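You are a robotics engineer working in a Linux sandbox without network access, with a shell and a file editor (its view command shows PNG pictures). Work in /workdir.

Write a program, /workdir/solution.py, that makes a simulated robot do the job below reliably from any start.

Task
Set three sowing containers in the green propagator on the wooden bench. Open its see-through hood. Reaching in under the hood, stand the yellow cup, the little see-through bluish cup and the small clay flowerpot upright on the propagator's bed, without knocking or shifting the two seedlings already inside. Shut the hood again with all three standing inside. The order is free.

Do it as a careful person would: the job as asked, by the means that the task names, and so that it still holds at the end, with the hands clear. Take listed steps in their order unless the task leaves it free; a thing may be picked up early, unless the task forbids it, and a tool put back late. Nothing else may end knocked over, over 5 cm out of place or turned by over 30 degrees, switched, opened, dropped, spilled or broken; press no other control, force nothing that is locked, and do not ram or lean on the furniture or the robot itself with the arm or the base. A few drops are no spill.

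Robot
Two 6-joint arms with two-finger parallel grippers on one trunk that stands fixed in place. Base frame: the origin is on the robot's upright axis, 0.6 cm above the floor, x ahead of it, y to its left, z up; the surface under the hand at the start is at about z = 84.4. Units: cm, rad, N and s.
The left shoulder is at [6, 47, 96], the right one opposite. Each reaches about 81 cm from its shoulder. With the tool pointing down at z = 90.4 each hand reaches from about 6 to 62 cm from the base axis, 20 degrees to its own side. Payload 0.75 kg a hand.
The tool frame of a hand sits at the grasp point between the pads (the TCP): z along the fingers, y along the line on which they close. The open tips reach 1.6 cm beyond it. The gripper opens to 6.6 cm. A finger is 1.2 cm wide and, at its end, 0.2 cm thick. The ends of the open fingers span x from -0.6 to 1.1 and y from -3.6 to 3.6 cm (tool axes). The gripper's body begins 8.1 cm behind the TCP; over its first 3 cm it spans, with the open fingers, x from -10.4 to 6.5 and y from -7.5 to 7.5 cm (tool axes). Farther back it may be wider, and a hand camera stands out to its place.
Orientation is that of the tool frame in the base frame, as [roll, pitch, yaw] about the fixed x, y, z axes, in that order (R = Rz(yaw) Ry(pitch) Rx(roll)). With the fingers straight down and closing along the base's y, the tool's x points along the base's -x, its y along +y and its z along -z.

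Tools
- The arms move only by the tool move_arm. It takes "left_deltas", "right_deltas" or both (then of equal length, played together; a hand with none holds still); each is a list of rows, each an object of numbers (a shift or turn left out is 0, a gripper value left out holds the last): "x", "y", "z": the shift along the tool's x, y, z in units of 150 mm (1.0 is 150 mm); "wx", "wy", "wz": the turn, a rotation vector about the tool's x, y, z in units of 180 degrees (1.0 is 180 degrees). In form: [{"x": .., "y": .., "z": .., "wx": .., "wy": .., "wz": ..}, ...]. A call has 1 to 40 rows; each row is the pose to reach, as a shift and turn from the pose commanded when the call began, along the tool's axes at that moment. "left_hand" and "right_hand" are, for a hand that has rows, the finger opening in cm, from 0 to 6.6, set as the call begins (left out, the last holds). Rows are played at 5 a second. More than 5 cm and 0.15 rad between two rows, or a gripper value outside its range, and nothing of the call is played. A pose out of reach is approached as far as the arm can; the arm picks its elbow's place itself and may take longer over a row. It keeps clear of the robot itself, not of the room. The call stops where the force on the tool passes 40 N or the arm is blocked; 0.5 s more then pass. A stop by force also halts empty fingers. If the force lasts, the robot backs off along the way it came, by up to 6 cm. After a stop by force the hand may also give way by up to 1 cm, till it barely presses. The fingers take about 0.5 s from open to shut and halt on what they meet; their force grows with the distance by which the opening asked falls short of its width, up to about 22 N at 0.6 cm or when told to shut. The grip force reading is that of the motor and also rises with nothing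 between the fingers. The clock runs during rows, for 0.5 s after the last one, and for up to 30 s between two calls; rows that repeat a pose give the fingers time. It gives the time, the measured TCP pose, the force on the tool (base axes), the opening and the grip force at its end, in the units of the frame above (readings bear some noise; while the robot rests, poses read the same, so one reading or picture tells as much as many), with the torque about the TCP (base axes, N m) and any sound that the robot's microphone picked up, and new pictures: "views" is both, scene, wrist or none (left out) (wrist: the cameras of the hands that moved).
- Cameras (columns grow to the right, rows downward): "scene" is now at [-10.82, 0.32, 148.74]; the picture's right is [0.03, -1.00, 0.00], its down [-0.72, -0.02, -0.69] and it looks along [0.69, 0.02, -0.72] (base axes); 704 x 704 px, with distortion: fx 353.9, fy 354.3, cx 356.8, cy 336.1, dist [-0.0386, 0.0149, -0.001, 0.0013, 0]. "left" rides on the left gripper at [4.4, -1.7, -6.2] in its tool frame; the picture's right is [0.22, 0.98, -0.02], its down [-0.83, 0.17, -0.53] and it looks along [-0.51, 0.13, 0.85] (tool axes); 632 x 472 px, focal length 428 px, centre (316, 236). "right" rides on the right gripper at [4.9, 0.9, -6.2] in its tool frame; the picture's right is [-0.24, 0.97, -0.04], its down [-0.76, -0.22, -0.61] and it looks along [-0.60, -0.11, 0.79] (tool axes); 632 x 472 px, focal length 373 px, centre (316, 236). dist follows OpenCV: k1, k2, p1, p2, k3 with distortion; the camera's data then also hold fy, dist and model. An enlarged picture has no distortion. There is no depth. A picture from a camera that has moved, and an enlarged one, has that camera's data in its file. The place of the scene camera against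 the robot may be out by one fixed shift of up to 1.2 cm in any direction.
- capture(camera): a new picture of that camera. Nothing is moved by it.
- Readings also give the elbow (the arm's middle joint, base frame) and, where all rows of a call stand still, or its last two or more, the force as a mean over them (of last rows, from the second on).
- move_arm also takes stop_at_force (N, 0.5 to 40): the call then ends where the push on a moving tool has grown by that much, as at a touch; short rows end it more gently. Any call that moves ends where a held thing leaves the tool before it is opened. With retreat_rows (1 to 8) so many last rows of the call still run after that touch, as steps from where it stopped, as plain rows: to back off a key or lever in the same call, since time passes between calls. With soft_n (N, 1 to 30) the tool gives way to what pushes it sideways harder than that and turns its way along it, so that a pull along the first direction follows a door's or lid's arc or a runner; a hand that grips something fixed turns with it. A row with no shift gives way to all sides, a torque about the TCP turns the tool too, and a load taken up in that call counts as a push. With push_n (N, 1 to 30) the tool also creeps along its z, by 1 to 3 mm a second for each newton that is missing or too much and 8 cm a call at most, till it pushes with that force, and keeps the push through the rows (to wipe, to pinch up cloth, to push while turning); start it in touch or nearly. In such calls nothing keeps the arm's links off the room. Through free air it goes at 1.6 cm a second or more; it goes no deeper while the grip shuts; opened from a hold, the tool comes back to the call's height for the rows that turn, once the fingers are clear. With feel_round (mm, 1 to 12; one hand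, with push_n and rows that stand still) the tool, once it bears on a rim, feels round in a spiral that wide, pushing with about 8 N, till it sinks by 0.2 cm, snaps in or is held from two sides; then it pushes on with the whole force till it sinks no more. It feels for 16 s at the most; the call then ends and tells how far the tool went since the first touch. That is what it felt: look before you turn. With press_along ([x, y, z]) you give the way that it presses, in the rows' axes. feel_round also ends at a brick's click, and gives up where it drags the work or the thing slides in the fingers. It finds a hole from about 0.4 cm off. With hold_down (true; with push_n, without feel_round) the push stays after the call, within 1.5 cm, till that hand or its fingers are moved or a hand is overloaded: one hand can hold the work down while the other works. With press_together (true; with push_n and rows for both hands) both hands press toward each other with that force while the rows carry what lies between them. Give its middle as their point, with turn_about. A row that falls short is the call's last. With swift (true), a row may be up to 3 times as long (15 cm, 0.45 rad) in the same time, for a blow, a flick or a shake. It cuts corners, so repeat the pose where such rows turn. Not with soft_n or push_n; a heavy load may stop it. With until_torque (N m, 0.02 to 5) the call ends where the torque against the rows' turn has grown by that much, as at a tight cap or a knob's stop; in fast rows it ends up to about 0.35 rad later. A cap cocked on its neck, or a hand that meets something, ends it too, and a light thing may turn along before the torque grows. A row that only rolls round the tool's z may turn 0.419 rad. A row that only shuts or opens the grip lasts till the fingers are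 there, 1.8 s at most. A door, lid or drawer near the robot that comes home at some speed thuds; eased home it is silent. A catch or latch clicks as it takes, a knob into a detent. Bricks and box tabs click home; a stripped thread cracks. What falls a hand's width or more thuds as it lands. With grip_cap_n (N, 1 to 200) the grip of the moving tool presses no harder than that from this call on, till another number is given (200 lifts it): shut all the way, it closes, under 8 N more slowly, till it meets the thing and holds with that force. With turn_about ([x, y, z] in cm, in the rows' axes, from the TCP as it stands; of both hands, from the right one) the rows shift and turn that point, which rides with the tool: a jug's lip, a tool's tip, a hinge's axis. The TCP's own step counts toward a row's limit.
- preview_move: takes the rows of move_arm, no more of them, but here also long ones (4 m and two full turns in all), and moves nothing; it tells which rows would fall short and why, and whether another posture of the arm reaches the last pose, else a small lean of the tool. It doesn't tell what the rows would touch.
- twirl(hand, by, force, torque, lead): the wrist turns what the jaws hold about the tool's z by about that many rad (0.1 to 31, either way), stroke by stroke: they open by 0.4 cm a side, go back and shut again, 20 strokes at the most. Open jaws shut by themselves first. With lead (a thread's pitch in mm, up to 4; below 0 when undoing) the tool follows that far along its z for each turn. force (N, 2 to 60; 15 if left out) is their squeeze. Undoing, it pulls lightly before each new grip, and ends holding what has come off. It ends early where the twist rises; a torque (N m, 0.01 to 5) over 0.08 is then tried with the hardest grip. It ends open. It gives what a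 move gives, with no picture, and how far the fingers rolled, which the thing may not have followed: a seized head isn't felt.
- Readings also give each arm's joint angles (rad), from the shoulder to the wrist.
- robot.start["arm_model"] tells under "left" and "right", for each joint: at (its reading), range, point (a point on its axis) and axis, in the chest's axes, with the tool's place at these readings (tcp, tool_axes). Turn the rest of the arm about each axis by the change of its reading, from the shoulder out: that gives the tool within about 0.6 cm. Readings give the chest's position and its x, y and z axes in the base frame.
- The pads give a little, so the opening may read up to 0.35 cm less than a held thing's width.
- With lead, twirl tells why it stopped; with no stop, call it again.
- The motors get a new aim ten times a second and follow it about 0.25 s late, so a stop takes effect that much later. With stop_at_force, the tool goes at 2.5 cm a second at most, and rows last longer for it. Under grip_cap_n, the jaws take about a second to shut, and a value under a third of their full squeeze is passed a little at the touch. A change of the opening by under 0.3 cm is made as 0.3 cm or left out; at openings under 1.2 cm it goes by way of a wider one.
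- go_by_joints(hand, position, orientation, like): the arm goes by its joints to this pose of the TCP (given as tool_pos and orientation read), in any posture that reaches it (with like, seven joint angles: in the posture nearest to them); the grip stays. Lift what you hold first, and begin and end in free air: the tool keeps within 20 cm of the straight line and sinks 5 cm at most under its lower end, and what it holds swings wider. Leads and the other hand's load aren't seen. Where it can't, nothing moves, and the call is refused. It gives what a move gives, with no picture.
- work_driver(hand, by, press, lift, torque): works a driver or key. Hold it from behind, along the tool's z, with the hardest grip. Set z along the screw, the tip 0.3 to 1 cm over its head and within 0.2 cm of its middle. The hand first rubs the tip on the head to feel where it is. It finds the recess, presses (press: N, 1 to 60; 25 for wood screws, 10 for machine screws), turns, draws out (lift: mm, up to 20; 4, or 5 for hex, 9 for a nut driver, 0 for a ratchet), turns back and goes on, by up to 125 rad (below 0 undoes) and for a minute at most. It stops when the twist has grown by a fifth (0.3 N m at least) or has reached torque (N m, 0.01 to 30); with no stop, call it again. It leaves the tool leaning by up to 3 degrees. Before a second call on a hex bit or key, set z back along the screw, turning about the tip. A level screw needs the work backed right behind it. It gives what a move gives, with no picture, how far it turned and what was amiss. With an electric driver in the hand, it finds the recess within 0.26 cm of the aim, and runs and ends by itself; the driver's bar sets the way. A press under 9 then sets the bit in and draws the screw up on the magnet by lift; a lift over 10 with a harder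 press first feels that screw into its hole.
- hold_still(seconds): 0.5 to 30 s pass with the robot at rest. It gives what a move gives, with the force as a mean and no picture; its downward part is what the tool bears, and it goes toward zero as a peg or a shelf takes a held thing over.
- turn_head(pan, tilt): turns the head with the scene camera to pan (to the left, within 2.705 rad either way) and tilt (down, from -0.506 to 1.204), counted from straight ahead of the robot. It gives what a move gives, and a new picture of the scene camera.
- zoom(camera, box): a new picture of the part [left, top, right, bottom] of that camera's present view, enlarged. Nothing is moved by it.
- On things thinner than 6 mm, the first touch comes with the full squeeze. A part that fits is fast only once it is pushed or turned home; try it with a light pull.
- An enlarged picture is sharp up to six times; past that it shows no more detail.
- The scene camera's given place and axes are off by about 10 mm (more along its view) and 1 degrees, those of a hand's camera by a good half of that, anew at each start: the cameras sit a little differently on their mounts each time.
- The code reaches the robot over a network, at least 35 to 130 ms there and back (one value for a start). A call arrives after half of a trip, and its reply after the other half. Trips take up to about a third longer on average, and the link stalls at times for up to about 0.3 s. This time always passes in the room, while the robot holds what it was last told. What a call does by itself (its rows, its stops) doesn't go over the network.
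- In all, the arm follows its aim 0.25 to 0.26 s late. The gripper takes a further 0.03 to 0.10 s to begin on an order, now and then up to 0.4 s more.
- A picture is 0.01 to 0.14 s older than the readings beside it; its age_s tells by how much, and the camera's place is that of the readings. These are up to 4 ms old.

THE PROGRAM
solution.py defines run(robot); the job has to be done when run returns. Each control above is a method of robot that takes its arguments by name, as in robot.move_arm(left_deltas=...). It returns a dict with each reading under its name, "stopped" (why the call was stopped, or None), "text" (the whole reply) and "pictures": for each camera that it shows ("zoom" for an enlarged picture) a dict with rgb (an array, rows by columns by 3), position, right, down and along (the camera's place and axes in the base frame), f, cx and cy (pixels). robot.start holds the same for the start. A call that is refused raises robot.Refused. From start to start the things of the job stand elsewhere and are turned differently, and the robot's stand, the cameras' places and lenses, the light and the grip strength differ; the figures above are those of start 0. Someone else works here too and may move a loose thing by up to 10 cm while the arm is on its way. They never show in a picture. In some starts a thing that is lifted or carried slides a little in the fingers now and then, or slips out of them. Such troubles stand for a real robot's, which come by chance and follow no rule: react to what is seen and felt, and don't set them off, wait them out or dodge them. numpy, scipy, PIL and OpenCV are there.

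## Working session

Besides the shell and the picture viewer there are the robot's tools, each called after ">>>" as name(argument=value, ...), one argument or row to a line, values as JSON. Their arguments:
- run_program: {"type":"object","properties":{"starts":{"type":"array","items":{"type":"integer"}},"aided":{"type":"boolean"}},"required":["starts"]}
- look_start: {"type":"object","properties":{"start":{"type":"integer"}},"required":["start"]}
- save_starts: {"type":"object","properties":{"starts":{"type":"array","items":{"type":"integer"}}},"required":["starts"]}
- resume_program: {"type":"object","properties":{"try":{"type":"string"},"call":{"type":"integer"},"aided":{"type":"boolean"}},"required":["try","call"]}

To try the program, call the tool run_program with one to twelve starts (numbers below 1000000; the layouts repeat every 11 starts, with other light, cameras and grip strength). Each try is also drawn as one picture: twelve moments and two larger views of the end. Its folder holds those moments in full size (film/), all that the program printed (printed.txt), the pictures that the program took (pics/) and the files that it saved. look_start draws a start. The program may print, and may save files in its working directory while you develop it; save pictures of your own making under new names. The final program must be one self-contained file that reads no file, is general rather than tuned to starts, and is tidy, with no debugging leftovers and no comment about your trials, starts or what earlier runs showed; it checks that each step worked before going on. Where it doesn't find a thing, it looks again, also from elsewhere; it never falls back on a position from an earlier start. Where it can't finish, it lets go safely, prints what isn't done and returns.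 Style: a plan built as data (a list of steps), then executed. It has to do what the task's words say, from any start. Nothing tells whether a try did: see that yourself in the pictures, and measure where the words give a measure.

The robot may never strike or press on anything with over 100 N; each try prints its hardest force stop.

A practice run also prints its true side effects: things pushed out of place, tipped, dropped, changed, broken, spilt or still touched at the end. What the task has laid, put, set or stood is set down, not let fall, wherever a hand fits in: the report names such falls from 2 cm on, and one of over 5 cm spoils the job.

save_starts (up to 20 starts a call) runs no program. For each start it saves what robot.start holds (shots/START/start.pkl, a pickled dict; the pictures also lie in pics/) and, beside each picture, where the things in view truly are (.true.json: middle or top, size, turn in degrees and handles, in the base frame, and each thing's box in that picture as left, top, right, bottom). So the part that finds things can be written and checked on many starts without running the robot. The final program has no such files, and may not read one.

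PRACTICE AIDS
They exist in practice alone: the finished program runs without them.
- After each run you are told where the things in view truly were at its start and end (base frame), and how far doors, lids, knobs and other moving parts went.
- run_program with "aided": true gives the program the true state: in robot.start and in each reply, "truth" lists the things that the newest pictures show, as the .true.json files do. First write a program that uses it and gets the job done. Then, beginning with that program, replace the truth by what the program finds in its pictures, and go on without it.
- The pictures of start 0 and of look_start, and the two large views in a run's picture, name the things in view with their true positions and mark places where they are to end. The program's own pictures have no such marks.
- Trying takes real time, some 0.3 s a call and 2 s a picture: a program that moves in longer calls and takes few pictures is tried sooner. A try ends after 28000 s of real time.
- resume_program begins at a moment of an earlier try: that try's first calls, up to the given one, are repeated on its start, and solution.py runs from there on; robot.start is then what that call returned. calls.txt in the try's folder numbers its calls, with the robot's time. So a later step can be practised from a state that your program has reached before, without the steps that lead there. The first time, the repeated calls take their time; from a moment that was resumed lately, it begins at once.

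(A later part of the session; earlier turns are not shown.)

>>> run_program(
  starts=[217,218,219,220,221,222],
)

```text
start 217: the program ran to its end; ended at 470 s after 172 calls; force stops 0; side effects: none; picture: runs/036_start217/film.png
truly, at the start (base frame, cm): propagator hood middle [52.2, 21.2, 101.1], turned to 9.4 degrees (shut 0.0, open 48.0); dosing cup middle [43.0, -7.2, 87.1], turned -173.0 degrees; propagator bed top [50.8, 21.3, 89.0], turned -93.0 degrees; yellow drinking cup middle [35.0, -19.3, 89.1], turned 151.0 degrees; small clay flowerpot middle [55.3, -15.7, 87.3], turned -31.0 degrees; basil seedling middle [44.7, 28.4, 92.3], turned -143.0 degrees; mint seedling middle [58.0, 16.4, 92.3], turned -35.0 degrees; sprayer vent button middle [42.4, -54.4, 105.7], slid to -0.0 (shut 0.0, open 0.5); sprayer plunger middle [47.5, -54.7, 111.1], slid to -0.0 (shut 0.0, open 10.0); sprayer thumb button middle [47.0, -63.7, 107.8], slid to -0.0 (shut 0.0, open 0.5); pressure sprayer middle [46.7, -55.6, 95.8], turned -93.0 degrees; propagator switch middle [36.8, 36.1, 86.4], turned to -0.0 degrees (shut 0.0, open 40.0)
truly, at the end (base frame, cm): propagator hood middle [50.6, 21.3, 99.1], turned to 0.1 degrees (shut 0.0, open 48.0); dosing cup middle [45.2, 37.1, 92.1], turned -158.0 degrees; propagator bed top [50.8, 21.3, 89.0], turned -93.0 degrees; yellow drinking cup middle [52.4, 25.0, 94.1], turned -133.0 degrees; small clay flowerpot middle [44.1, 7.5, 92.3], turned 20.0 degrees; basil seedling middle [44.7, 28.4, 92.3], turned -143.0 degrees; mint seedling middle [58.0, 16.4, 92.3], turned -35.0 degrees
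truly, parts that move: propagator hood turns from 0 (shut) to 48 (open) degrees: 9.4 at the start, 0.1 to 48 on the way, 0.1 at the end; sprayer vent button slides from 0 (shut) to 5 (open) mm: -0 at the start, -0 to -0 on the way, -0 at the end; sprayer plunger slides from 0 (shut) to 100 (open) mm: -0 at the start, -0 to -0 on the way, -0 at the end; sprayer thumb button slides from 0 (shut) to 5 (open) mm: -0 at the start, -0 to -0 on the way, -0 at the end; propagator switch turns from 0 (shut) to 40 (open) degrees: -0 at the start, -0 to -0 on the way, -0 at the end; seed drawer slides from 0 (shut) to 288 (open) mm: 0 at the start, 0 to 0 on the way, 0 at the end; label drawer slides from 0 (shut) to 288 (open) mm: 0 at the start, 0 to 0 on the way, 0 at the end; polisher brush wheel turns from 0 (shut) to 360 (open) degrees: 0 at the start, 0 to 0 on the way, 0 at the end
All three stand under the shut hood.

start 218: the program ran to its end; ended at 566 s after 221 calls; force stops 0; side effects: none; picture: runs/036_start218/film.png
truly, at the start (base frame, cm): propagator hood middle [51.7, 51.2, 102.3], turned to 6.8 degrees (shut 0.0, open 48.0); dosing cup middle [56.1, 25.4, 88.6], turned -24.0 degrees; propagator bed top [50.7, 51.1, 90.8], turned -86.0 degrees; yellow drinking cup middle [60.8, -6.9, 90.4], turned 19.0 degrees; small clay flowerpot middle [67.1, 16.7, 89.0], turned -45.0 degrees; basil seedling middle [44.5, 66.4, 94.0], turned 78.0 degrees; mint seedling middle [57.7, 61.8, 94.0], turned -26.0 degrees; propagator switch middle [35.1, 64.2, 88.1], turned to -0.0 degrees (shut 0.0, open 40.0); sprayer vent button middle [61.3, -28.4, 107.5], slid to -0.0 (shut 0.0, open 0.5); bean seed tub middle [53.9, -60.9, 90.8],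 turned -86.0 degrees; sprayer thumb button middle [66.9, -37.0, 109.5], slid to -0.0 (shut 0.0, open 0.5); sprayer plunger middle [66.3, -28.0, 112.9], slid to -0.0 (shut 0.0, open 10.0)
truly, at the end (base frame, cm): propagator hood middle [50.6, 51.1, 100.9], turned to 0.3 degrees (shut 0.0, open 48.0); dosing cup middle [45.2, 45.7, 93.6], turned -30.0 degrees; yellow drinking cup middle [46.5, 36.1, 95.4], turned 86.0 degrees; small clay flowerpot middle [47.5, 55.7, 94.0], turned -13.0 degrees; basil seedling middle [44.5, 66.4, 94.0], turned 78.0 degrees; mint seedling middle [57.7, 61.8, 94.0], turned -26.0 degrees
truly, parts that move: propagator hood turns from 0 (shut) to 48 (open) degrees: 6.8 at the start, 0.3 to 48 on the way, 0.3 at the end; propagator switch turns from 0 (shut) to 40 (open) degrees: -0 at the start, -0 to -0 on the way, -0 at the end; sprayer vent button slides from 0 (shut) to 5 (open) mm: -0 at the start, -0 to -0 on the way, -0 at the end; sprayer thumb button slides from 0 (shut) to 5 (open) mm: -0 at the start, -0 to -0 on the way, -0 at the end; sprayer plunger slides from 0 (shut) to 100 (open) mm: -0 at the start, -0 to -0 on the way, -0 at the end; label drawer slides from 0 (shut) to 288 (open) mm: 0 at the start, 0 to 0 on the way, 0 at the end; seed drawer slides from 0 (shut) to 288 (open) mm: 0 at the start, 0 to 0 on the way, 0 at the end; pot drawer slides from 0 (shut) to 288 (open) mm: 0 at the start, 0 to 0 on the way, 0 at the end
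Couldn't pick up the bluish cup: the bluish cup isn't where it seemed to be.
All three stand under the shut hood.

start 219: the program ran to its end; ended at 666 s after 263 calls; force stops 0; side effects: none; picture: runs/036_start219/film.png
truly, at the start (base frame, cm): propagator hood middle [49.1, 65.1, 101.8], turned to 8.2 degrees (shut 0.0, open 48.0); dosing cup middle [37.1, 25.5, 88.0], turned 109.0 degrees; yellow drinking cup middle [57.4, 22.0, 90.0], turned 3.0 degrees; small clay flowerpot middle [66.6, 40.8, 88.3], turned -51.0 degrees; basil seedling middle [41.5, 80.0, 92.9], turned 142.0 degrees; mint seedling middle [44.1, 63.2, 92.9], turned 87.0 degrees; bean seed tub middle [51.0, -47.0, 90.0], turned -86.0 degrees; limewash pot middle [46.2, -66.3, 88.0], turned -86.0 degrees; propagator switch middle [32.2, 78.1, 87.3], turned to -0.0 degrees (shut 0.0, open 40.0); sprayer thumb button middle [65.8, -23.0, 108.7], slid to -0.0 (shut 0.0, open 0.5)
truly, at the end (base frame, cm): propagator hood middle [47.7, 65.0, 100.0], turned to -0.0 degrees (shut 0.0, open 48.0); dosing cup middle [40.4, 70.6, 93.0], turned -174.0 degrees; yellow drinking cup middle [44.6, 51.9, 95.1], turned 16.0 degrees; small clay flowerpot middle [66.6, 40.8, 88.3], turned -51.0 degrees; basil seedling middle [41.5, 80.0, 92.9], turned 142.0 degrees; mint seedling middle [44.1, 63.2, 92.9], turned 87.0 degrees; propagator switch middle [32.2, 78.1, 87.3], turned to -0.0 degrees (shut 0.0, open 40.0)
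truly, parts that move: propagator hood turns from 0 (shut) to 48 (open) degrees: 8.2 at the start, -0 to 47.4 on the way, -0 at the end; propagator switch turns from 0 (shut) to 40 (open) degrees: -0 at the start, -0 to -0 on the way, -0 at the end; sprayer thumb button slides from 0 (shut) to 5 (open) mm: -0 at the start, -0 to -0 on the way, -0 at the end; label drawer slides from 0 (shut) to 288 (open) mm: 0 at the start, 0 to 0 on the way, 0 at the end; seed drawer slides from 0 (shut) to 288 (open) mm: 0 at the start, 0 to 0 on the way, 0 at the end; sprayer vent button slides from 0 (shut) to 5 (open) mm: -0 at the start, -0 to -0 on the way, -0 at the end; sprayer plunger slides from 0 (shut) to 100 (open) mm: -0 at the start, -0 to -0 on the way, -0 at the end; polisher brush wheel turns from 0 (shut) to 360 (open) degrees: 0 at the start, 0 to 0 on the way, 0 at the end
Couldn't find the clay flowerpot: the clay flowerpot is nowhere to be seen.
Couldn't plan the next steps: the clay flowerpot can't be brought to a free place on the bed.
Couldn't find the clay flowerpot: the clay flowerpot is nowhere to be seen.
Couldn't plan the next steps: the clay flowerpot can't be brought to a free place on the bed.
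Not done: the clay flowerpot isn't standing on the bed.

start 220: the program ran to its end; ended at 673 s after 263 calls; force stops 0; side effects: none; picture: runs/036_start220/film.png
truly, at the start (base frame, cm): propagator hood middle [45.0, 14.3, 101.5], turned to 9.4 degrees (shut 0.0, open 48.0); dosing cup middle [32.2, -32.4, 87.7], turned 127.0 degrees; yellow drinking cup middle [42.2, -37.6, 89.9], turned -86.0 degrees; small clay flowerpot middle [47.0, -16.7, 87.9], turned -138.0 degrees; basil seedling middle [50.2, 29.9, 92.4], turned -53.0 degrees; mint seedling middle [36.1, 12.1, 92.4], turned 83.0 degrees; sprayer vent button middle [41.1, -70.2, 106.1], slid to -0.0 (shut 0.0, open 0.5); propagator switch middle [28.6, 28.0, 86.8], turned to -0.0 degrees (shut 0.0, open 40.0); pressure sprayer middle [45.4, -71.1, 96.2], turned -89.0 degrees; sprayer thumb button middle [46.3, -79.1, 108.2], slid to -0.0 (shut 0.0, open 0.5)
truly, at the end (base frame, cm): propagator hood middle [43.4, 14.3, 99.5], turned to -0.0 degrees (shut 0.0, open 48.0); dosing cup middle [38.1, 28.4, 92.7], turned -98.0 degrees; yellow drinking cup middle [41.0, 20.7, 94.9], turned 40.0 degrees; small clay flowerpot middle [38.9, 1.0, 92.9], turned -152.0 degrees; basil seedling middle [50.2, 29.9, 92.4], turned -53.0 degrees; mint seedling middle [36.1, 12.1, 92.4], turned 83.0 degrees
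truly, parts that move: propagator hood turns from 0 (shut) to 48 (open) degrees: 9.4 at the start, -0 to 47.7 on the way, -0 at the end; sprayer vent button slides from 0 (shut) to 5 (open) mm: -0 at the start, -0 to -0 on the way, -0 at the end; propagator switch turns from 0 (shut) to 40 (open) degrees: -0 at the start, -0 to -0 on the way, -0 at the end; sprayer thumb button slides from 0 (shut) to 5 (open) mm: -0 at the start, -0 to -0 on the way, -0 at the end; seed drawer slides from 0 (shut) to 288 (open) mm: 0 at the start, 0 to 0 on the way, 0 at the end; sprayer plunger slides from 0 (shut) to 100 (open) mm: -0 at the start, -0 to -0 on the way, -0 at the end; pot drawer slides from 0 (shut) to 288 (open) mm: 0 at the start, 0 to 0 on the way, 0 at the end; label drawer slides from 0 (shut) to 288 (open) mm: 0 at the start, 0 to 0 on the way, 0 at the end
Couldn't pick up the bluish cup: the yellow cup has moved.
All three stand under the shut hood.

start 221: the program ran to its end; ended at 450 s after 181 calls; force stops 1, the hardest at 40 N; side effects: none; picture: runs/036_start221/film.png
truly, at the start (base frame, cm): propagator hood middle [36.7, 74.3, 99.8], turned to -0.0 degrees (shut 0.0, open 48.0); dosing cup middle [39.0, 48.2, 87.9], turned 149.0 degrees; yellow drinking cup middle [61.7, 34.7, 89.9], turned 15.0 degrees; small clay flowerpot middle [72.4, 53.2, 88.1], turned 165.0 degrees; basil seedling middle [31.5, 89.8, 93.1], turned 83.0 degrees; mint seedling middle [33.4, 78.3, 93.1], turned -16.0 degrees; limewash pot middle [42.9, -56.9, 87.8], turned -83.0 degrees; bean seed tub middle [46.5, -37.3, 89.8], turned -83.0 degrees; label drawer middle [36.3, 44.8, 71.2], slid to 0.0 (shut 0.0, open 28.8)
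truly, at the end (base frame, cm): propagator hood middle [36.7, 74.3, 99.8], turned to -0.0 degrees (shut 0.0, open 48.0); dosing cup middle [41.2, 66.2, 92.9], turned 150.0 degrees; yellow drinking cup middle [33.9, 59.5, 94.9], turned 42.0 degrees; small clay flowerpot middle [31.9, 68.8, 93.1], turned 119.0 degrees; basil seedling middle [31.5, 89.8, 93.1], turned 83.0 degrees; mint seedling middle [33.4, 78.3, 93.1], turned -16.0 degrees
truly, parts that move: propagator hood turns from 0 (shut) to 48 (open) degrees: -0 at the start, -0 to 48 on the way, -0 at the end; label drawer slides from 0 (shut) to 288 (open) mm: 0 at the start, 0 to 0 on the way, 0 at the end; propagator switch turns from 0 (shut) to 40 (open) degrees: -0 at the start, -0 to -0 on the way, -0 at the end; seed drawer slides from 0 (shut) to 288 (open) mm: 0 at the start, 0 to 0 on the way, 0 at the end; sprayer vent button slides from 0 (shut) to 5 (open) mm: -0 at the start, -0 to -0 on the way, -0 at the end; sprayer plunger slides from 0 (shut) to 100 (open) mm: -0 at the start, -0 to -0 on the way, -0 at the end; sprayer thumb button slides from 0 (shut) to 5 (open) mm: -0 at the start, -0 to -0 on the way, -0 at the end; polisher brush wheel turns from 0 (shut) to 360 (open) degrees: 0 at the start, 0 to 0 on the way, 0 at the end
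All three stand under the shut hood.

start 222: the program ran to its end; ended at 485 s after 191 calls; force stops 0; side effects: none; picture: runs/036_start222/film.png
truly, at the start (base frame, cm): propagator hood middle [40.8, 11.2, 100.2], turned to -0.0 degrees (shut 0.0, open 48.0); dosing cup middle [27.2, -13.6, 88.3], turned 140.0 degrees; yellow drinking cup middle [41.7, -37.4, 90.4], turned -98.0 degrees; small clay flowerpot middle [41.2, -24.0, 88.6], turned -26.0 degrees; basil seedling middle [46.6, 13.3, 93.4], turned -19.0 degrees; mint seedling middle [33.9, 13.7, 93.4], turned -106.0 degrees; sprayer vent button middle [35.3, -73.1, 106.9], slid to -0.0 (shut 0.0, open 0.5); sprayer plunger middle [40.4, -73.2, 112.3], slid to -0.0 (shut 0.0, open 10.0); pressure sprayer middle [39.6, -74.2, 96.9], turned -91.0 degrees; propagator switch middle [26.4, 25.5, 87.5], turned to -0.0 degrees (shut 0.0, open 40.0)
truly, at the end (base frame, cm): propagator hood middle [40.8, 11.2, 100.3], turned to 0.5 degrees (shut 0.0, open 48.0); dosing cup middle [34.4, 5.3, 93.3], turned 138.0 degrees; propagator bed top [40.9, 11.2, 90.2], turned -91.0 degrees; yellow drinking cup middle [37.2, 24.2, 95.4], turned 8.0 degrees; small clay flowerpot middle [36.7, -3.1, 93.6], turned -21.0 degrees; basil seedling middle [46.6, 13.3, 93.4], turned -19.0 degrees; mint seedling middle [33.9, 13.7, 93.4], turned -106.0 degrees; sprayer vent button middle [35.3, -73.1, 106.9], slid to -0.0 (shut 0.0, open 0.5); sprayer plunger middle [40.4, -73.2, 112.3], slid to -0.0 (shut 0.0, open 10.0); bean seed tub middle [34.8, -100.7, 90.2], turned -91.0 degrees
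truly, parts that move: propagator hood turns from 0 (shut) to 48 (open) degrees: -0 at the start, -0 to 47 on the way, 0.5 at the end; sprayer vent button slides from 0 (shut) to 5 (open) mm: -0 at the start, -0 to -0 on the way, -0 at the end; sprayer plunger slides from 0 (shut) to 100 (open) mm: -0 at the start, -0 to -0 on the way, -0 at the end; propagator switch turns from 0 (shut) to 40 (open) degrees: -0 at the start, -0 to -0 on the way, -0 at the end; sprayer thumb button slides from 0 (shut) to 5 (open) mm: -0 at the start, -0 to -0 on the way, -0 at the end; seed drawer slides from 0 (shut) to 288 (open) mm: 0 at the start, 0 to 0 on the way, 0 at the end; label drawer slides from 0 (shut) to 288 (open) mm: 0 at the start, 0 to 0 on the way, 0 at the end; polisher brush wheel turns from 0 (shut) to 360 (open) degrees: 0 at the start, 0 to 0 on the way, 0 at the end
All three stand under the shut hood.
```

View /workdir/runs/036_start219/film.png

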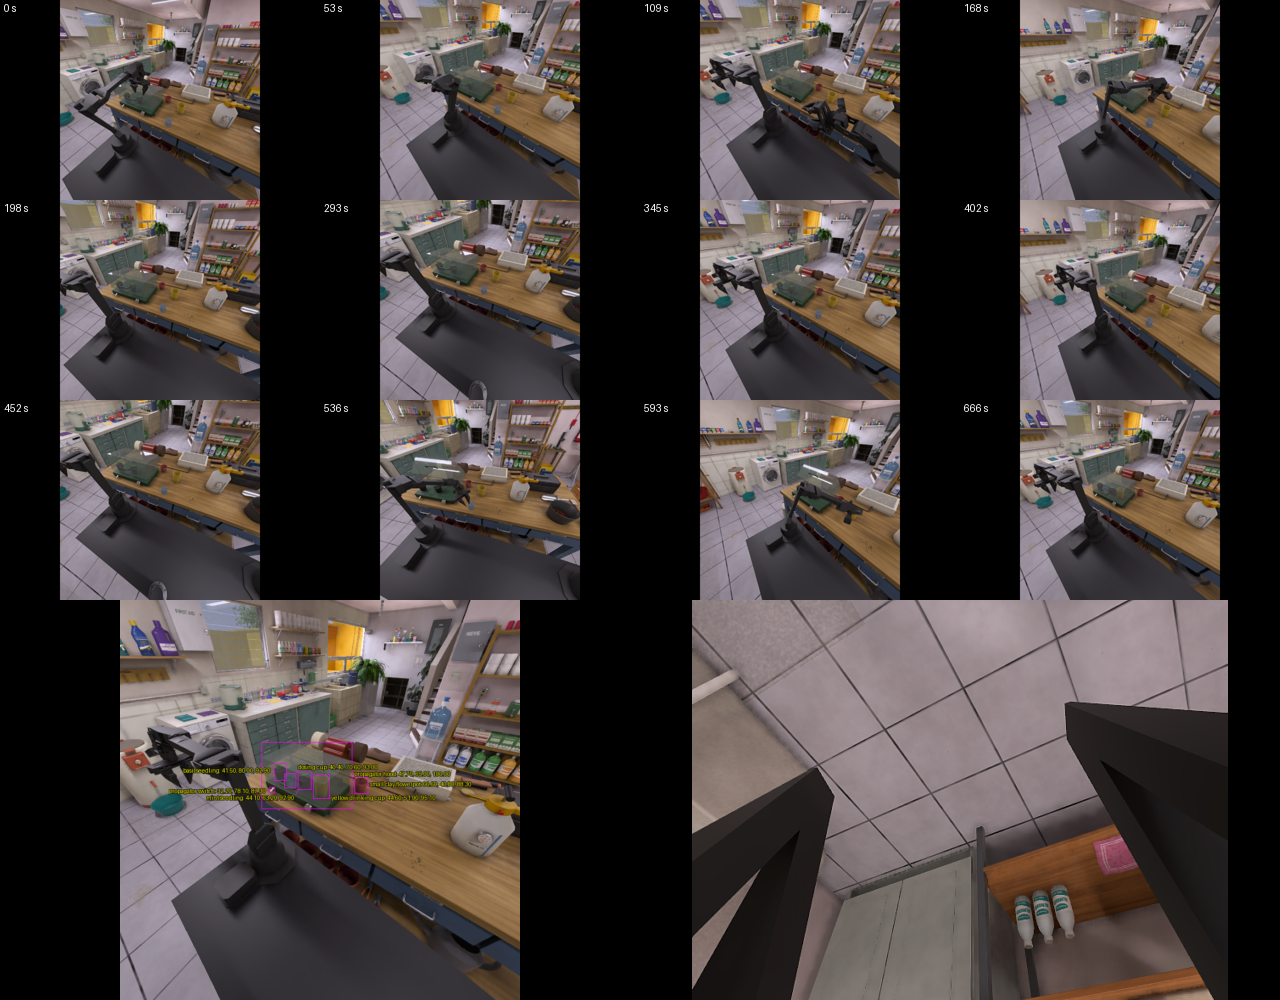

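```bash
cd /workdir; cut -c1-200 runs/036_start219/calls.txt | head -170
```

```text
1 6.7 s move_arm
2 13.3 s move_arm
3 14.4 s turn_head
4 16.7 s turn_head
5 16.8 s zoom
6 27.1 s turn_head
7 28.6 s turn_head
8 33.5 s move_arm
9 33.5 s capture
10 41.1 s move_arm
11 41.2 s capture
12 45.8 s move_arm
13 45.9 s capture
14 52.7 s move_arm
15 52.8 s capture
16 59.2 s move_arm
17 59.2 s capture
18 60.8 s move_arm
19 60.9 s capture
20 71.2 s move_arm
21 79.8 s move_arm
22 79.8 s capture
23 84.8 s move_arm
24 89.3 s move_arm
25 89.4 s capture
26 92.5 s move_arm
27 92.5 s capture
28 96.6 s move_arm
29 96.7 s capture
30 100.8 s move_arm
31 100.9 s capture
32 109.2 s move_arm
33 109.3 s capture
34 121.0 s move_arm
35 126.4 s move_arm
36 126.5 s zoom
37 133.2 s turn_head
38 133.3 s zoom
39 135.8 s turn_head
40 136.2 s zoom
41 137.8 s turn_head
42 138.2 s zoom
43 139.9 s turn_head
44 140.3 s zoom
45 142.4 s zoom
46 144.3 s zoom
47 146.4 s turn_head
48 146.8 s zoom
49 148.6 s zoom
50 150.3 s zoom
51 153.8 s turn_head
52 154.3 s zoom
53 156.4 s zoom
54 158.4 s zoom
55 167.9 s move_arm
56 168.9 s move_arm
57 169.0 s capture
58 178.8 s move_arm
59 179.8 s move_arm
60 179.9 s capture
61 185.2 s move_arm
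62 190.2 s move_arm
63 191.4 s turn_head
64 191.4 s zoom
65 193.8 s turn_head
66 194.1 s zoom
67 195.8 s turn_head
68 196.1 s zoom
69 197.8 s turn_head
70 198.2 s zoom
71 200.6 s zoom
72 202.2 s zoom
73 204.2 s turn_head
74 204.7 s zoom
75 206.7 s zoom
76 208.6 s zoom
77 212.3 s turn_head
78 212.8 s zoom
79 215.2 s zoom
80 217.0 s zoom
81 225.0 s move_arm
82 226.0 s move_arm
83 226.1 s capture
84 232.9 s move_arm
85 233.9 s move_arm
86 234.0 s capture
87 240.8 s move_arm
88 246.2 s move_arm
89 247.1 s move_arm
90 247.2 s capture
91 249.7 s move_arm
92 250.6 s move_arm
93 250.7 s capture
94 256.8 s move_arm
95 287.9 s turn_head
96 288.1 s zoom
97 290.6 s turn_head
98 290.9 s zoom
99 292.6 s turn_head
100 293.1 s zoom
101 295.0 s turn_head
102 295.4 s zoom
103 296.2 s zoom
104 298.0 s zoom
105 299.8 s zoom
106 303.1 s turn_head
107 303.5 s zoom
108 304.3 s zoom
109 306.5 s zoom
110 308.6 s zoom
111 310.5 s turn_head
112 310.9 s zoom
113 311.5 s zoom
114 313.3 s zoom
115 315.1 s zoom
116 318.4 s turn_head
117 318.8 s zoom
118 319.6 s zoom
119 321.2 s zoom
120 322.7 s zoom
121 329.1 s move_arm
122 330.0 s move_arm
123 330.1 s capture
124 336.5 s move_arm
125 337.5 s move_arm
126 337.6 s capture
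127 343.8 s move_arm
128 344.9 s turn_head
129 345.0 s zoom
130 347.6 s turn_head
131 348.0 s zoom
132 349.8 s turn_head
133 350.1 s zoom
134 352.0 s turn_head
135 352.5 s zoom
136 353.3 s zoom
137 355.6 s zoom
138 357.4 s zoom
139 360.6 s turn_head
140 361.1 s zoom
141 361.8 s zoom
142 364.0 s zoom
143 365.9 s zoom
144 367.9 s turn_head
145 368.4 s zoom
146 369.1 s zoom
147 370.7 s zoom
148 372.9 s zoom
149 375.2 s turn_head
150 375.6 s zoom
151 376.4 s zoom
152 377.8 s zoom
153 379.2 s zoom
154 386.0 s move_arm
155 387.0 s move_arm
156 387.0 s capture
157 393.4 s move_arm
158 394.3 s move_arm
159 394.4 s capture
160 401.7 s move_arm
161 407.0 s move_arm
162 407.9 s move_arm
163 408.0 s capture
164 410.1 s move_arm
165 411.0 s move_arm
166 411.1 s capture
167 416.5 s move_arm
168 447.7 s turn_head
169 447.8 s zoom
170 450.1 s turn_head
```

```bash
cd /workdir && ls runs/036_start221; grep -n -i "stop" runs/036_start221/calls.txt | cut -c1-300 | head; cat dev/x_common.py; cat dev/rep.py | head -80
```

```text
calls.txt
film
film.png
pics
printed.txt
solution.py
import pickle, time
np.set_printoptions(suppress=True,linewidth=200,precision=2)
def truth_frame(h):
    d=np.array(h['pivot'])-h['handles'][0]; return shift(*h['pivot'])@turn(Z,np.arctan2(d[1],d[0]))@shift(-12.8,0,-6)
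TNAME={'yellow cup':'yellow drinking cup','bluish cup':'dosing cup','clay flowerpot':'small clay flowerpot'}
def truth_pot(t,kind,F):
    c=local(F,t['centre']); return Pot(kind,shift(c[0],c[1],c[2]-t['size'][2]/2),t['size'][0]/2,t['size'][2])
def truth_scene(T):
    F=truth_frame(T['propagator hood'])
    H=np.zeros(Clutter.SHAPE[:2]); G=Clutter.centres(); g=G[:,:,0,:2]
    H[(g[...,0]>30)&(g[...,1]<-37)]=25; H[(g[...,0]>28)&(g[...,1]>-19)]=20
    s=local(F,T['pressure sprayer']['centre']) if 'pressure sprayer' in T else np.array([17,-81,0])
    H[length(g-s[:2])<11]=30
    return Scene(np.radians(T['propagator hood']['now']),{k:truth_pot(T[TNAME[k.name]],k,F) for k in CONTAINERS},tuple(truth_pot(T[n+' seedling'],SEEDLING,F) for n in ('basil','mint')),Clutter(G[...,2]<H[...,None],(H==0)&(g[...,0]>-21)&(g[...,1]<-21))),inverse(F)
_dbg=[0]
def LOG(*a):
    if SAVE is None: return
    with open(SAVE+'debug.txt','a') as f: print(' '.join(map(str,a)).replace('array','').replace('np.float64',''),file=f)
TRUTH={}; T0=time.time()
def vs_truth(pot):
    t=TRUTH.get(TNAME[pot.kind.name]); s='%s mid %s tilt %.0f'%(pot.kind.name[:6],pot.middle,np.degrees(pot.tilt))
    if t is None or 'F' not in TRUTH: return s
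    return s+' | true-est %s tilt %s dr %.2f%s'%(local(TRUTH['F'],t['centre'])-pot.middle,t.get('tilt',0),t['size'][0]/2-pot.radius,'' if t['n']==TRUTH['n'] else ' (old)')
def clutter_image(c,sc):
    H=np.where(c.filled.any(2),(c.filled*np.arange(1,33)).max(2)*1.5,0); L=np.where(c.filled.any(2),c.filled.argmax(2)*1.5,0)
    im=np.dstack([H*5,L*10,c.bare*120]).clip(0,255).astype(np.uint8); im=cv2.resize(im,None,fx=5,fy=5,interpolation=0)
    P=lambda p:(int((p[1]+150)/1.5*5+2),int((p[0]+30)/1.5*5+2))
    cv2.rectangle(im,P((-13,-21)),P((13,21)),(255,255,255),1)
    for p in list(sc.containers.values())+list(sc.seedlings): cv2.circle(im,P(p.foot),int(p.radius/1.5*5),(255,255,255),1)
    return im[::-1,::-1].copy()
class Spy:
    def __init__(s,r):
        s.r=r; s.start=r.start; s.Refused=r.Refused; TRUTH['n']=0; s.note(r.start,'start')
        if 'propagator hood' in TRUTH: TRUTH['F']=truth_frame(TRUTH['propagator hood'])
    def note(s,reply,what):
        TRUTH['n']+=1; TRUTH['time']=reply.get('time',TRUTH.get('time'))
        for t in reply.get('truth') or []:
            o=TRUTH.get(t['name']); job=TRUTH.get('job')
            if o and 'centre' in t and 'hood' not in t['name'] and length(np.subtract(o['centre'],t['centre']))>.25 and job and not any(a.load and TNAME[a.load.kind.name]==t['name'] for a in job.arms):
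                LOG('  !! call',TRUTH['n']-1,what,t['name'],'moved',local(TRUTH['F'],o['centre']),'->',local(TRUTH['F'],t['centre']),t.get('tilt',''),'tools',*[a.tool()[:3,3] for a in job.arms])
            TRUTH[t['name']]=dict(t,n=TRUTH['n'])
    def __getattr__(s,k):
        def f(**kw): reply=getattr(s.r,k)(**kw); s.note(reply,k); return reply
        return f
_run=run
def run(robot): _run(Spy(robot)); LOG('END',TRUTH['time'],round(time.time()-T0))
def DEBUG(name,view=None,outline=None,frame=None,fit=None,*rest):
    if view is Ellipsis or SAVE is None: return
    if name=='lead': view.lead=outline; return
    if name=='follow':
        a=view; frame=a.lead
        with open(SAVE+'follow.txt','a') as f: print(TRUTH['n']-1,SIDES[a.side],int(fit),len(outline),*np.round(np.r_[outline[0],outline[-1],a.q,frame,a.directions,a.trim[a.directions,range(6)],(a.tool(outline[-1])-a.tool())[:3,3],a.reading[a.side+'_wrist_force']],4),file=f)
        return
    if name=='STEP' and view=='shut the hood':
        job=outline; wood=wood_tone(job.head.wide_view(),job.scene.hood_angle)
        for p in job.scene.containers.values():
            if wood is not None and is_set(p):
                s,f=examine(without_nearer_pots(job.head.close_view(p.middle,11),p,job.scene),p,wood); LOG('  # on bed',vs_truth(f),round(s,2))
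    if name=='STEP': TRUTH['job']=outline; LOG('STEP',view,'| call',TRUTH['n']-1,'t',TRUTH['time'],'real',round(time.time()-T0)); return
    if name=='hood': outline=TRUTH.get('propagator hood',{}).get('now')
    if name=='seedlings' and 'F' in TRUTH: outline=[local(TRUTH['F'],TRUTH[n+' seedling']['centre'])[:2] for n in ('basil','mint') if n+' seedling' in TRUTH]
    if isinstance(view,Scene): cv2.imwrite(SAVE+'clutter.png',clutter_image(view.clutter,view)[...,::-1]); return
    if isinstance(view,Pot): view=vs_truth(view)
    if not isinstance(view,View): LOG('  #',name,*[x for x in (view,outline,frame,fit)+rest if x is not None]); return
    _dbg[0]+=1
    txt='%s %.2f %.2f'%(name,fit.support,fit.visible) if fit else name
    LOG('  #%03d'%_dbg[0],txt,fit.values if fit else '',*rest)
    if SAVE:
        im=(255*(view.rgb/255)**.75).astype(np.uint8)
        if outline is not None:
            u=view.pixels(outline[:,:3],frame)
            for p in u[(outline[:,6]>0)&view.shows(u)]: cv2.circle(im,(int(round(p[0])),int(round(p[1]))),2,(255,0,255),-1)
        cv2.putText(im,'%03d '%_dbg[0]+txt,(5,25),0,.8,(255,255,255),2)
        cv2.imwrite(SAVE+'d%03d_%s.jpg'%(_dbg[0],name.replace(' ','_')),im[...,::-1])
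SAVE='./'
def desc(m):
    if m.arm is None: return 'NONE'
    return '%s %.1f %s lean %.0f flip %d'%(m.arm.side[0],m.cost,m.spot[:2],np.degrees(np.arccos(-m.grasp[2,2])),m.grasp[2,0]>0)+(' CANT' if m.cant[2,2]<.99 else '')+(' via ('+desc(m.stopover)+')' if m.stopover else '')
ATTEMPTS=6
import sys,re
for d in sys.argv[1:]:
    print('==',d); line=''; vis=''
    for l in open(d+'/debug.txt'):
        l=l.rstrip(); m=re.search(r'true-est \[(.*?)\] tilt (\S+)',l)
        e=' '.join('%.1f'%float(x) for x in m[1].split()).replace('-0.0','0').replace('0.0','0').replace('0.','.') if m else ''
        v=re.match(r'  #\d+ (yellow cup|bluish cup|clay flowerpot) (\S+) (\S+)',l)
        if v: vis=v[3][1:] if v[3][0]=='0' else '1'
        if '# move' in l: print(line) if line else 0; line='  '+re.sub(r'\s+',' ',l[8:]).replace('lean ','L').replace(' flip ','f')
        elif 'from hand' in l: line+=' | %s[%s] t%s/%s %s'%(l[14],e,re.search(r"tilt (\d+)",l)[1],m[2],l.split()[-2][1:4])
        elif 'gripped' in l: line+=' | G[%s] t%s w%s'%(e,m[2],l.split()[-1])
        elif 'released' in l: line+=' | R[%s]'%e
        elif '!!' in l:
            a,b=[[float(x) for x in s.split()] for s in re.findall(r'\[(.*?)\]',l)[:2]]; dd=sum((x-y)**2 for x,y in zip(a,b))**.5
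            line+=' !%.1f'%dd if dd<1.2 and 'seedling' not in l else '\n'+l[:200]+'\n'
        elif 'still there' in l:
            s,v,dist=map(float,l.split()[-3:])
            if v>.3 and (s<.55 or dist>1.1): line+=' ?%s(%.2f %.2f %.1f)'%(l[16],s,v,dist)
        elif 'on bed' in l: line+=' B%s%s'%(l[11],l.split()[-1])
        elif 'examined' in l and float(l.split()[-1])>.38: line+=' E%s%s[%s]t%s'%(l[13],l.split()[-1],e,re.search(r'tilt (\d+)',l)[1])
        elif re.search('TROUBLE|unsettled|STOPPED|narrow|END|route.*False',l): line+=' <'+l.strip(' #')[:150]+'>'
    print(line)
```

```bash
cd /workdir; cat mont.py; ls runs/036_start219/pics | tr '\n' ' ' | cut -c1-1500; cat src/h_pots.py
```

```text
import sys
from PIL import Image
def mont(files,out,cols=2,w=None):
    ims=[Image.open(f).convert('RGB') if isinstance(f,str) else Image.fromarray(f) for f in files]
    if w: ims=[i.resize((w,int(i.height*w/i.width)),Image.LANCZOS) for i in ims]
    W=max(i.width for i in ims); H=max(i.height for i in ims)
    M=Image.new('RGB',(W*cols,H*((len(ims)+cols-1)//cols)))
    for k,i in enumerate(ims): M.paste(i,((k%cols)*W,(k//cols)*H))
    M.save(out)
if __name__=='__main__':
    mont(sys.argv[3:],'pics/m.png',int(sys.argv[1]),int(sys.argv[2]))
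000_left.json 000_left.png 000_right.json 000_right.png 000_scene.json 000_scene.png 005_scene.json 005_scene.png 006_scene.json 006_scene.png 007_zoom.json 007_zoom.png 008_scene.json 008_scene.png 009_scene.json 009_scene.png 011_left.json 011_left.png 014_left.json 014_left.png 016_left.json 016_left.png 019_left.json 019_left.png 022_left.json 022_left.png 024_left.json 024_left.png 029_right.json 029_right.png 033_right.json 033_right.png 035_right.json 035_right.png 038_right.json 038_right.png 040_right.json 040_right.png 043_right.json 043_right.png 047_zoom.json 047_zoom.png 048_scene.json 048_scene.png 049_zoom.json 049_zoom.png 050_scene.json 050_scene.png 051_zoom.json 051_zoom.png 052_scene.json 052_scene.png 053_zoom.json 053_zoom.png 054_scene.json 054_scene.png 055_zoom.json 055_zoom.png 056_zoom.json 056_zoom.png 057_zoom.json 057_zoom.png 058_scene.json 058_scene.png 059_zoom.json 059_zoom.png 060_zoom.json 060_zoom.png 061_zoom.json 061_zoom.png 062_scene.json 062_scene.png 063_zoom.json 063_zoom.png 064_zoom.json 064_zoom.png 065_zoom.json 065_zoom.png 069_left.json 069_left.png 073_left.json 073_left.png 077_scene.json 077_scene.png 078_zoom.json 078_zoom.png 079_scene.json 079_scene.png 080_zoom.json 080_zoom.png 081_scene.json 081_scene.png 082_zoom.json 082_zoom.png 083_scene.json 083_scene.png 084_zoom.json 084_zoom.png 085_zoom.json 085_zoom.png 086_zoom.json 086_zoom.png 087_scene.json 087_scene.png 088_zoom.json 088_zoom.png 089_zoom.json 089_zoom.
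# --------------------------------------------------------------------------------------
# Finding the containers, the seedlings and whatever else stands about
# --------------------------------------------------------------------------------------

SURE, LIKELY = 0.58, 0.42
LYING_SPREAD = np.array([0.1, 1.5, 1.5, 0.2, 0.02, 0.04, 1e-5])
PINCHED_PLAY = np.array([0.6, 0.3, 0.6, 0.2, 0.2, 0.2])
PINCHED_SPREAD = np.array([0.35, 0.25, 0.3, 0.04, 0.1, 1e-5, 1e-5])


def pot_spread(along=0.0, up=0.0, tilt=0.0, size=0.0, stretch=0.0):
    return np.array([along, along, up, tilt, tilt, size, stretch]) + 1e-5


def fit_pot(view, pot, spread, search=True):
    """The pot where a view shows it, and the fit."""
    fit = fit_outline(view, lambda values: (pot.varied(values).outline(view.eye), view.frame),
                      spread, search)
    DEBUG(pot.kind.name, view if pot.kind != SEEDLING else Ellipsis, pot.varied(fit.values).outline(view.eye), None, fit)
    return pot.varied(fit.values), fit


def without_propagator(view, hood_angle):
    """A copy of a view in which the propagator is left out."""
    view = view.copy()
    view.hide_hull(box_corners(BASE_LOW, BASE_HIGH), 2)
    view.hide_hull(place(hood_frame(hood_angle), box_corners(HOOD_LOW, HOOD_HIGH)), 2)
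    return view


def without_nearer_pots(view, pot, scene):
    """A copy of a view in which the pots that stand before this one are left out."""
    view = view.copy()
    for other in scene.others(pot):
        if dot(pot.foot - other.foot, unit((pot.foot - view.eye) * [1, 1, 0])) > 2:
            view.hide_hull(place(other.frame, other.rings(count=16, grow=0.4)), 2)
    return view


def usual_tone(view, points):
    pixels = view.pixels(points)
    tones = view.at(view.tone, pixels[view.shows(pixels)])
    return np.median(tones, 0) if len(tones) > 60 else None


def wood_tone(view, hood_angle):
    """The tone of the bench's wood round the propagator; None where too little shows."""
    return usual_tone(without_propagator(view, hood_angle),
                      grid(np.arange(-18, 22, 1.5), np.arange(-70, 30, 1.5), [0]))


def blob_scores(view, image, centres, radius):
    """How much higher an image is within balls of this radius than round them."""
    ring = radius * round_edge(1, 0, np.arange(12) * np.pi / 6)[:, :3] @ view.frame[:3, :3].T
    disc = np.vstack([0.3 * ring[::3], 0.7 * ring])
    inside, shown = mean_at(view, image, centres[:, None] + disc)
    outside, _ = mean_at(view, image, centres[:, None] + 1.7 * ring)
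    return (inside - outside) * np.minimum(2 * shown, 1)


def woodness(view, wood):
    """For each pixel, how much it has the wood's colour (0 to 1)."""
    return np.clip(1.7 - length((view.tone - wood) * [0.25, 1, 1]) / 0.14, 0, 1)


def likeness(view, kind, wood, shaded=True):
    """For each pixel, how much it has a container's colour (0 to 1)."""
    light, red, yellow = np.moveaxis(view.tone - wood, -1, 0)
    hue = wrap(np.arctan2(yellow, red) - np.arctan2(kind.tint[2], kind.tint[1]))
    light = light - np.clip(light, kind.tint[0] - shaded * kind.shade, kind.tint[0])
    return (1 - woodness(view, wood)) * np.exp(-(hue / 0.65) ** 4 - (light / 0.45) ** 4)


def container_guesses(view, kind, wood):
    """Pots, best first, where a view shows a patch of a container's colour and size."""
    feet = ground_under(grid(np.arange(-22, 50), np.arange(-110, 45), [0]))
    centres = feet + [0, 0, kind.radius * kind.height / 2]
    image = (likeness(view, kind, wood) + 2 * likeness(view, kind, wood, shaded=False)) / 3
    scores = np.minimum(blob_scores(view, image - woodness(view, wood) / 2, centres, kind.radius),
                        2 * blob_scores(view, image, centres, kind.radius))
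    return [kind.standing(feet[i]) for i in peaks(view.pixels(centres), scores, 3, 30)
            if scores[i] > 0.2]


def overlap(view, image, pot):
    """How well a pot's silhouette agrees with the high part of an image (0 to 1)."""
    hull = view.hull(place(pot.frame, pot.rings(count=24)))
    inside, near = np.zeros((2,) + image.shape, np.uint8)
    cv2.fillConvexPoly(inside, hull, 1)
    cv2.polylines(near, [hull], True, 1, 1 + int(0.3 * np.sqrt(inside.sum())))
    inside, near = inside > view.hidden, (near > inside) & (view.hidden == 0)
    return image[inside].sum() / (inside.sum() + image[near].sum() + 100)


def best_silhouettes(view, image, pot, tool):
    """Two pots, moved a little in a tool's pinch, that best cover an image's high part."""
    def moved(u):
        return pot.at(tool @ frame_of(u * PINCHED_PLAY) @ inverse(tool) @ pot.frame)

    def search():
        best = np.zeros((1, 6))
        for scatter in (1.0, 0.7, 0.5, 0.3, 0.2):
            trials = np.vstack([best, RANDOM.normal(RANDOM.choice(best, 50), scatter)])
            scores = [overlap(view, image, moved(u)) - 0.003 * dot(u, u) for u in trials]
            best = trials[np.argsort(scores)[-5:]]
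        return moved(best[-1])

    return [search(), search()]


def examine(view, pot, wood):
    """Makes out a container that is near its believed place, upright or on its side.

    Returns how sure that is (0 to 1) and the pot.
    """
    image = likeness(view, pot.kind, wood)

    def judged(guess, spread):
        found, fit = fit_pot(view, guess, spread)
        DEBUG('overlap', round(overlap(view, image, found), 2))
        return fit.support * overlap(view, image, found) * min(2 * fit.visible, 1), found

    results = [judged(pot, pot_spread(1.5, size=0.06))]
    if results[0][0] < SURE:
        lying = [pot.lying(ground_under(pot.foot), heading)
                 for heading in np.radians(np.arange(0, 360, 18))]
        lying.sort(key=lambda guess: -overlap(view, image, guess))
        results += [judged(guess, LYING_SPREAD) for guess in lying[:4]
                    if overlap(view, image, guess) > 0.25]
    return max(results, key=lambda result: result[0] - 0.04 * result[1].tilt)


def seedling_scores(view, feet):
    """How much a view shows a dark, dull patch of a pot's size over each place on the bed."""
    bed = usual_tone(view, feet)
    if bed is None:
        return np.zeros(len(feet))
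    light, red, yellow = np.moveaxis(view.tone - bed, -1, 0)
    dull = np.clip((red - yellow / 2) / 0.1, 0, 1) * np.clip(0.7 - light / 0.1, 0, 1)
    return blob_scores(view, dull, feet + [0, 0, 3.2], SEEDLING.radius)


def seedlings_in(views):
    """The two seedlings' pots, from several views of the bed."""
    feet = grid(np.arange(-9, 9.1, 0.5), np.arange(-17, 17.1, 0.5), [BED_HEIGHT])
    scores = np.mean([seedling_scores(view, feet) for view in views], 0)
    seedlings = []
    for index in peaks(feet, scores, 2, 5.5):
        guess = SEEDLING.standing(feet[index])
        fits = [fit_pot(view, guess, pot_spread(0.6, size=0.05))[1] for view in views]
        values = [fit.values for fit in fits if fit.support > 0.42 and fit.visible > 0.6]
        if scores[index] < 0.15 or len(values) < 2:
            raise Trouble("the seedlings can't be made out")
        seedlings.append(guess.varied(np.median(values, 0)))
    return tuple(seedlings)


def seen_through(view, scene, points):
    """Whether a view shows the bench, or a container on it, behind each point."""
    wood = wood_tone(view, scene.hood_angle)
    if wood is None:
        return np.zeros(points.shape[:-1], bool)
    view = without_propagator(view, scene.hood_angle)
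    bench = np.uint8(woodness(view, wood) > 0.5)
    for pot in scene.containers.values():
        if local(view.frame, pot.middle)[Z] > 10:
            wall = place(pot.frame, pot.rings((-0.1, 1.15), grow=1.2))
            cv2.fillConvexPoly(bench, view.hull(wall), 1)
    bench = cv2.morphologyEx(bench, cv2.MORPH_OPEN, np.ones((5, 5), np.uint8))
    pixels, rays = view.pixels(points), points - view.eye
    return (-rays[..., Z] > 0.35 * length(rays)) & view.shows(pixels) & (view.at(bench, pixels) > 0)


def map_clutter(free):
    """What stands where no wood shows, as high and as overhanging as the free cells allow."""
    centres = Clutter.centres()
    patches, _ = ndimage.label(ndimage.binary_closing(free[..., 0], np.ones((2, 2))))
    bare = patches == 1 + np.argmax(np.bincount(patches.ravel(), minlength=2)[1:])
    beside = base_distance(centres[:, :, 0]) > 2.5
    standing = ndimage.binary_opening(~bare & (np.cumsum(bare, X) > 2) & beside, np.ones((2, 2)))
    columns = standing[..., None] & (np.cumsum(free, Z) == 0)
    return Clutter(ndimage.maximum_filter(columns, (9, 9, 1)) & beside[..., None] & ~free, bare)
```

```bash
cd /workdir && P=runs/036_start219/pics && python mont.py 3 480 $P/055_zoom.png $P/056_zoom.png $P/059_zoom.png $P/063_zoom.png $P/069_left.png $P/073_left.png
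```

```text
(no output)
```

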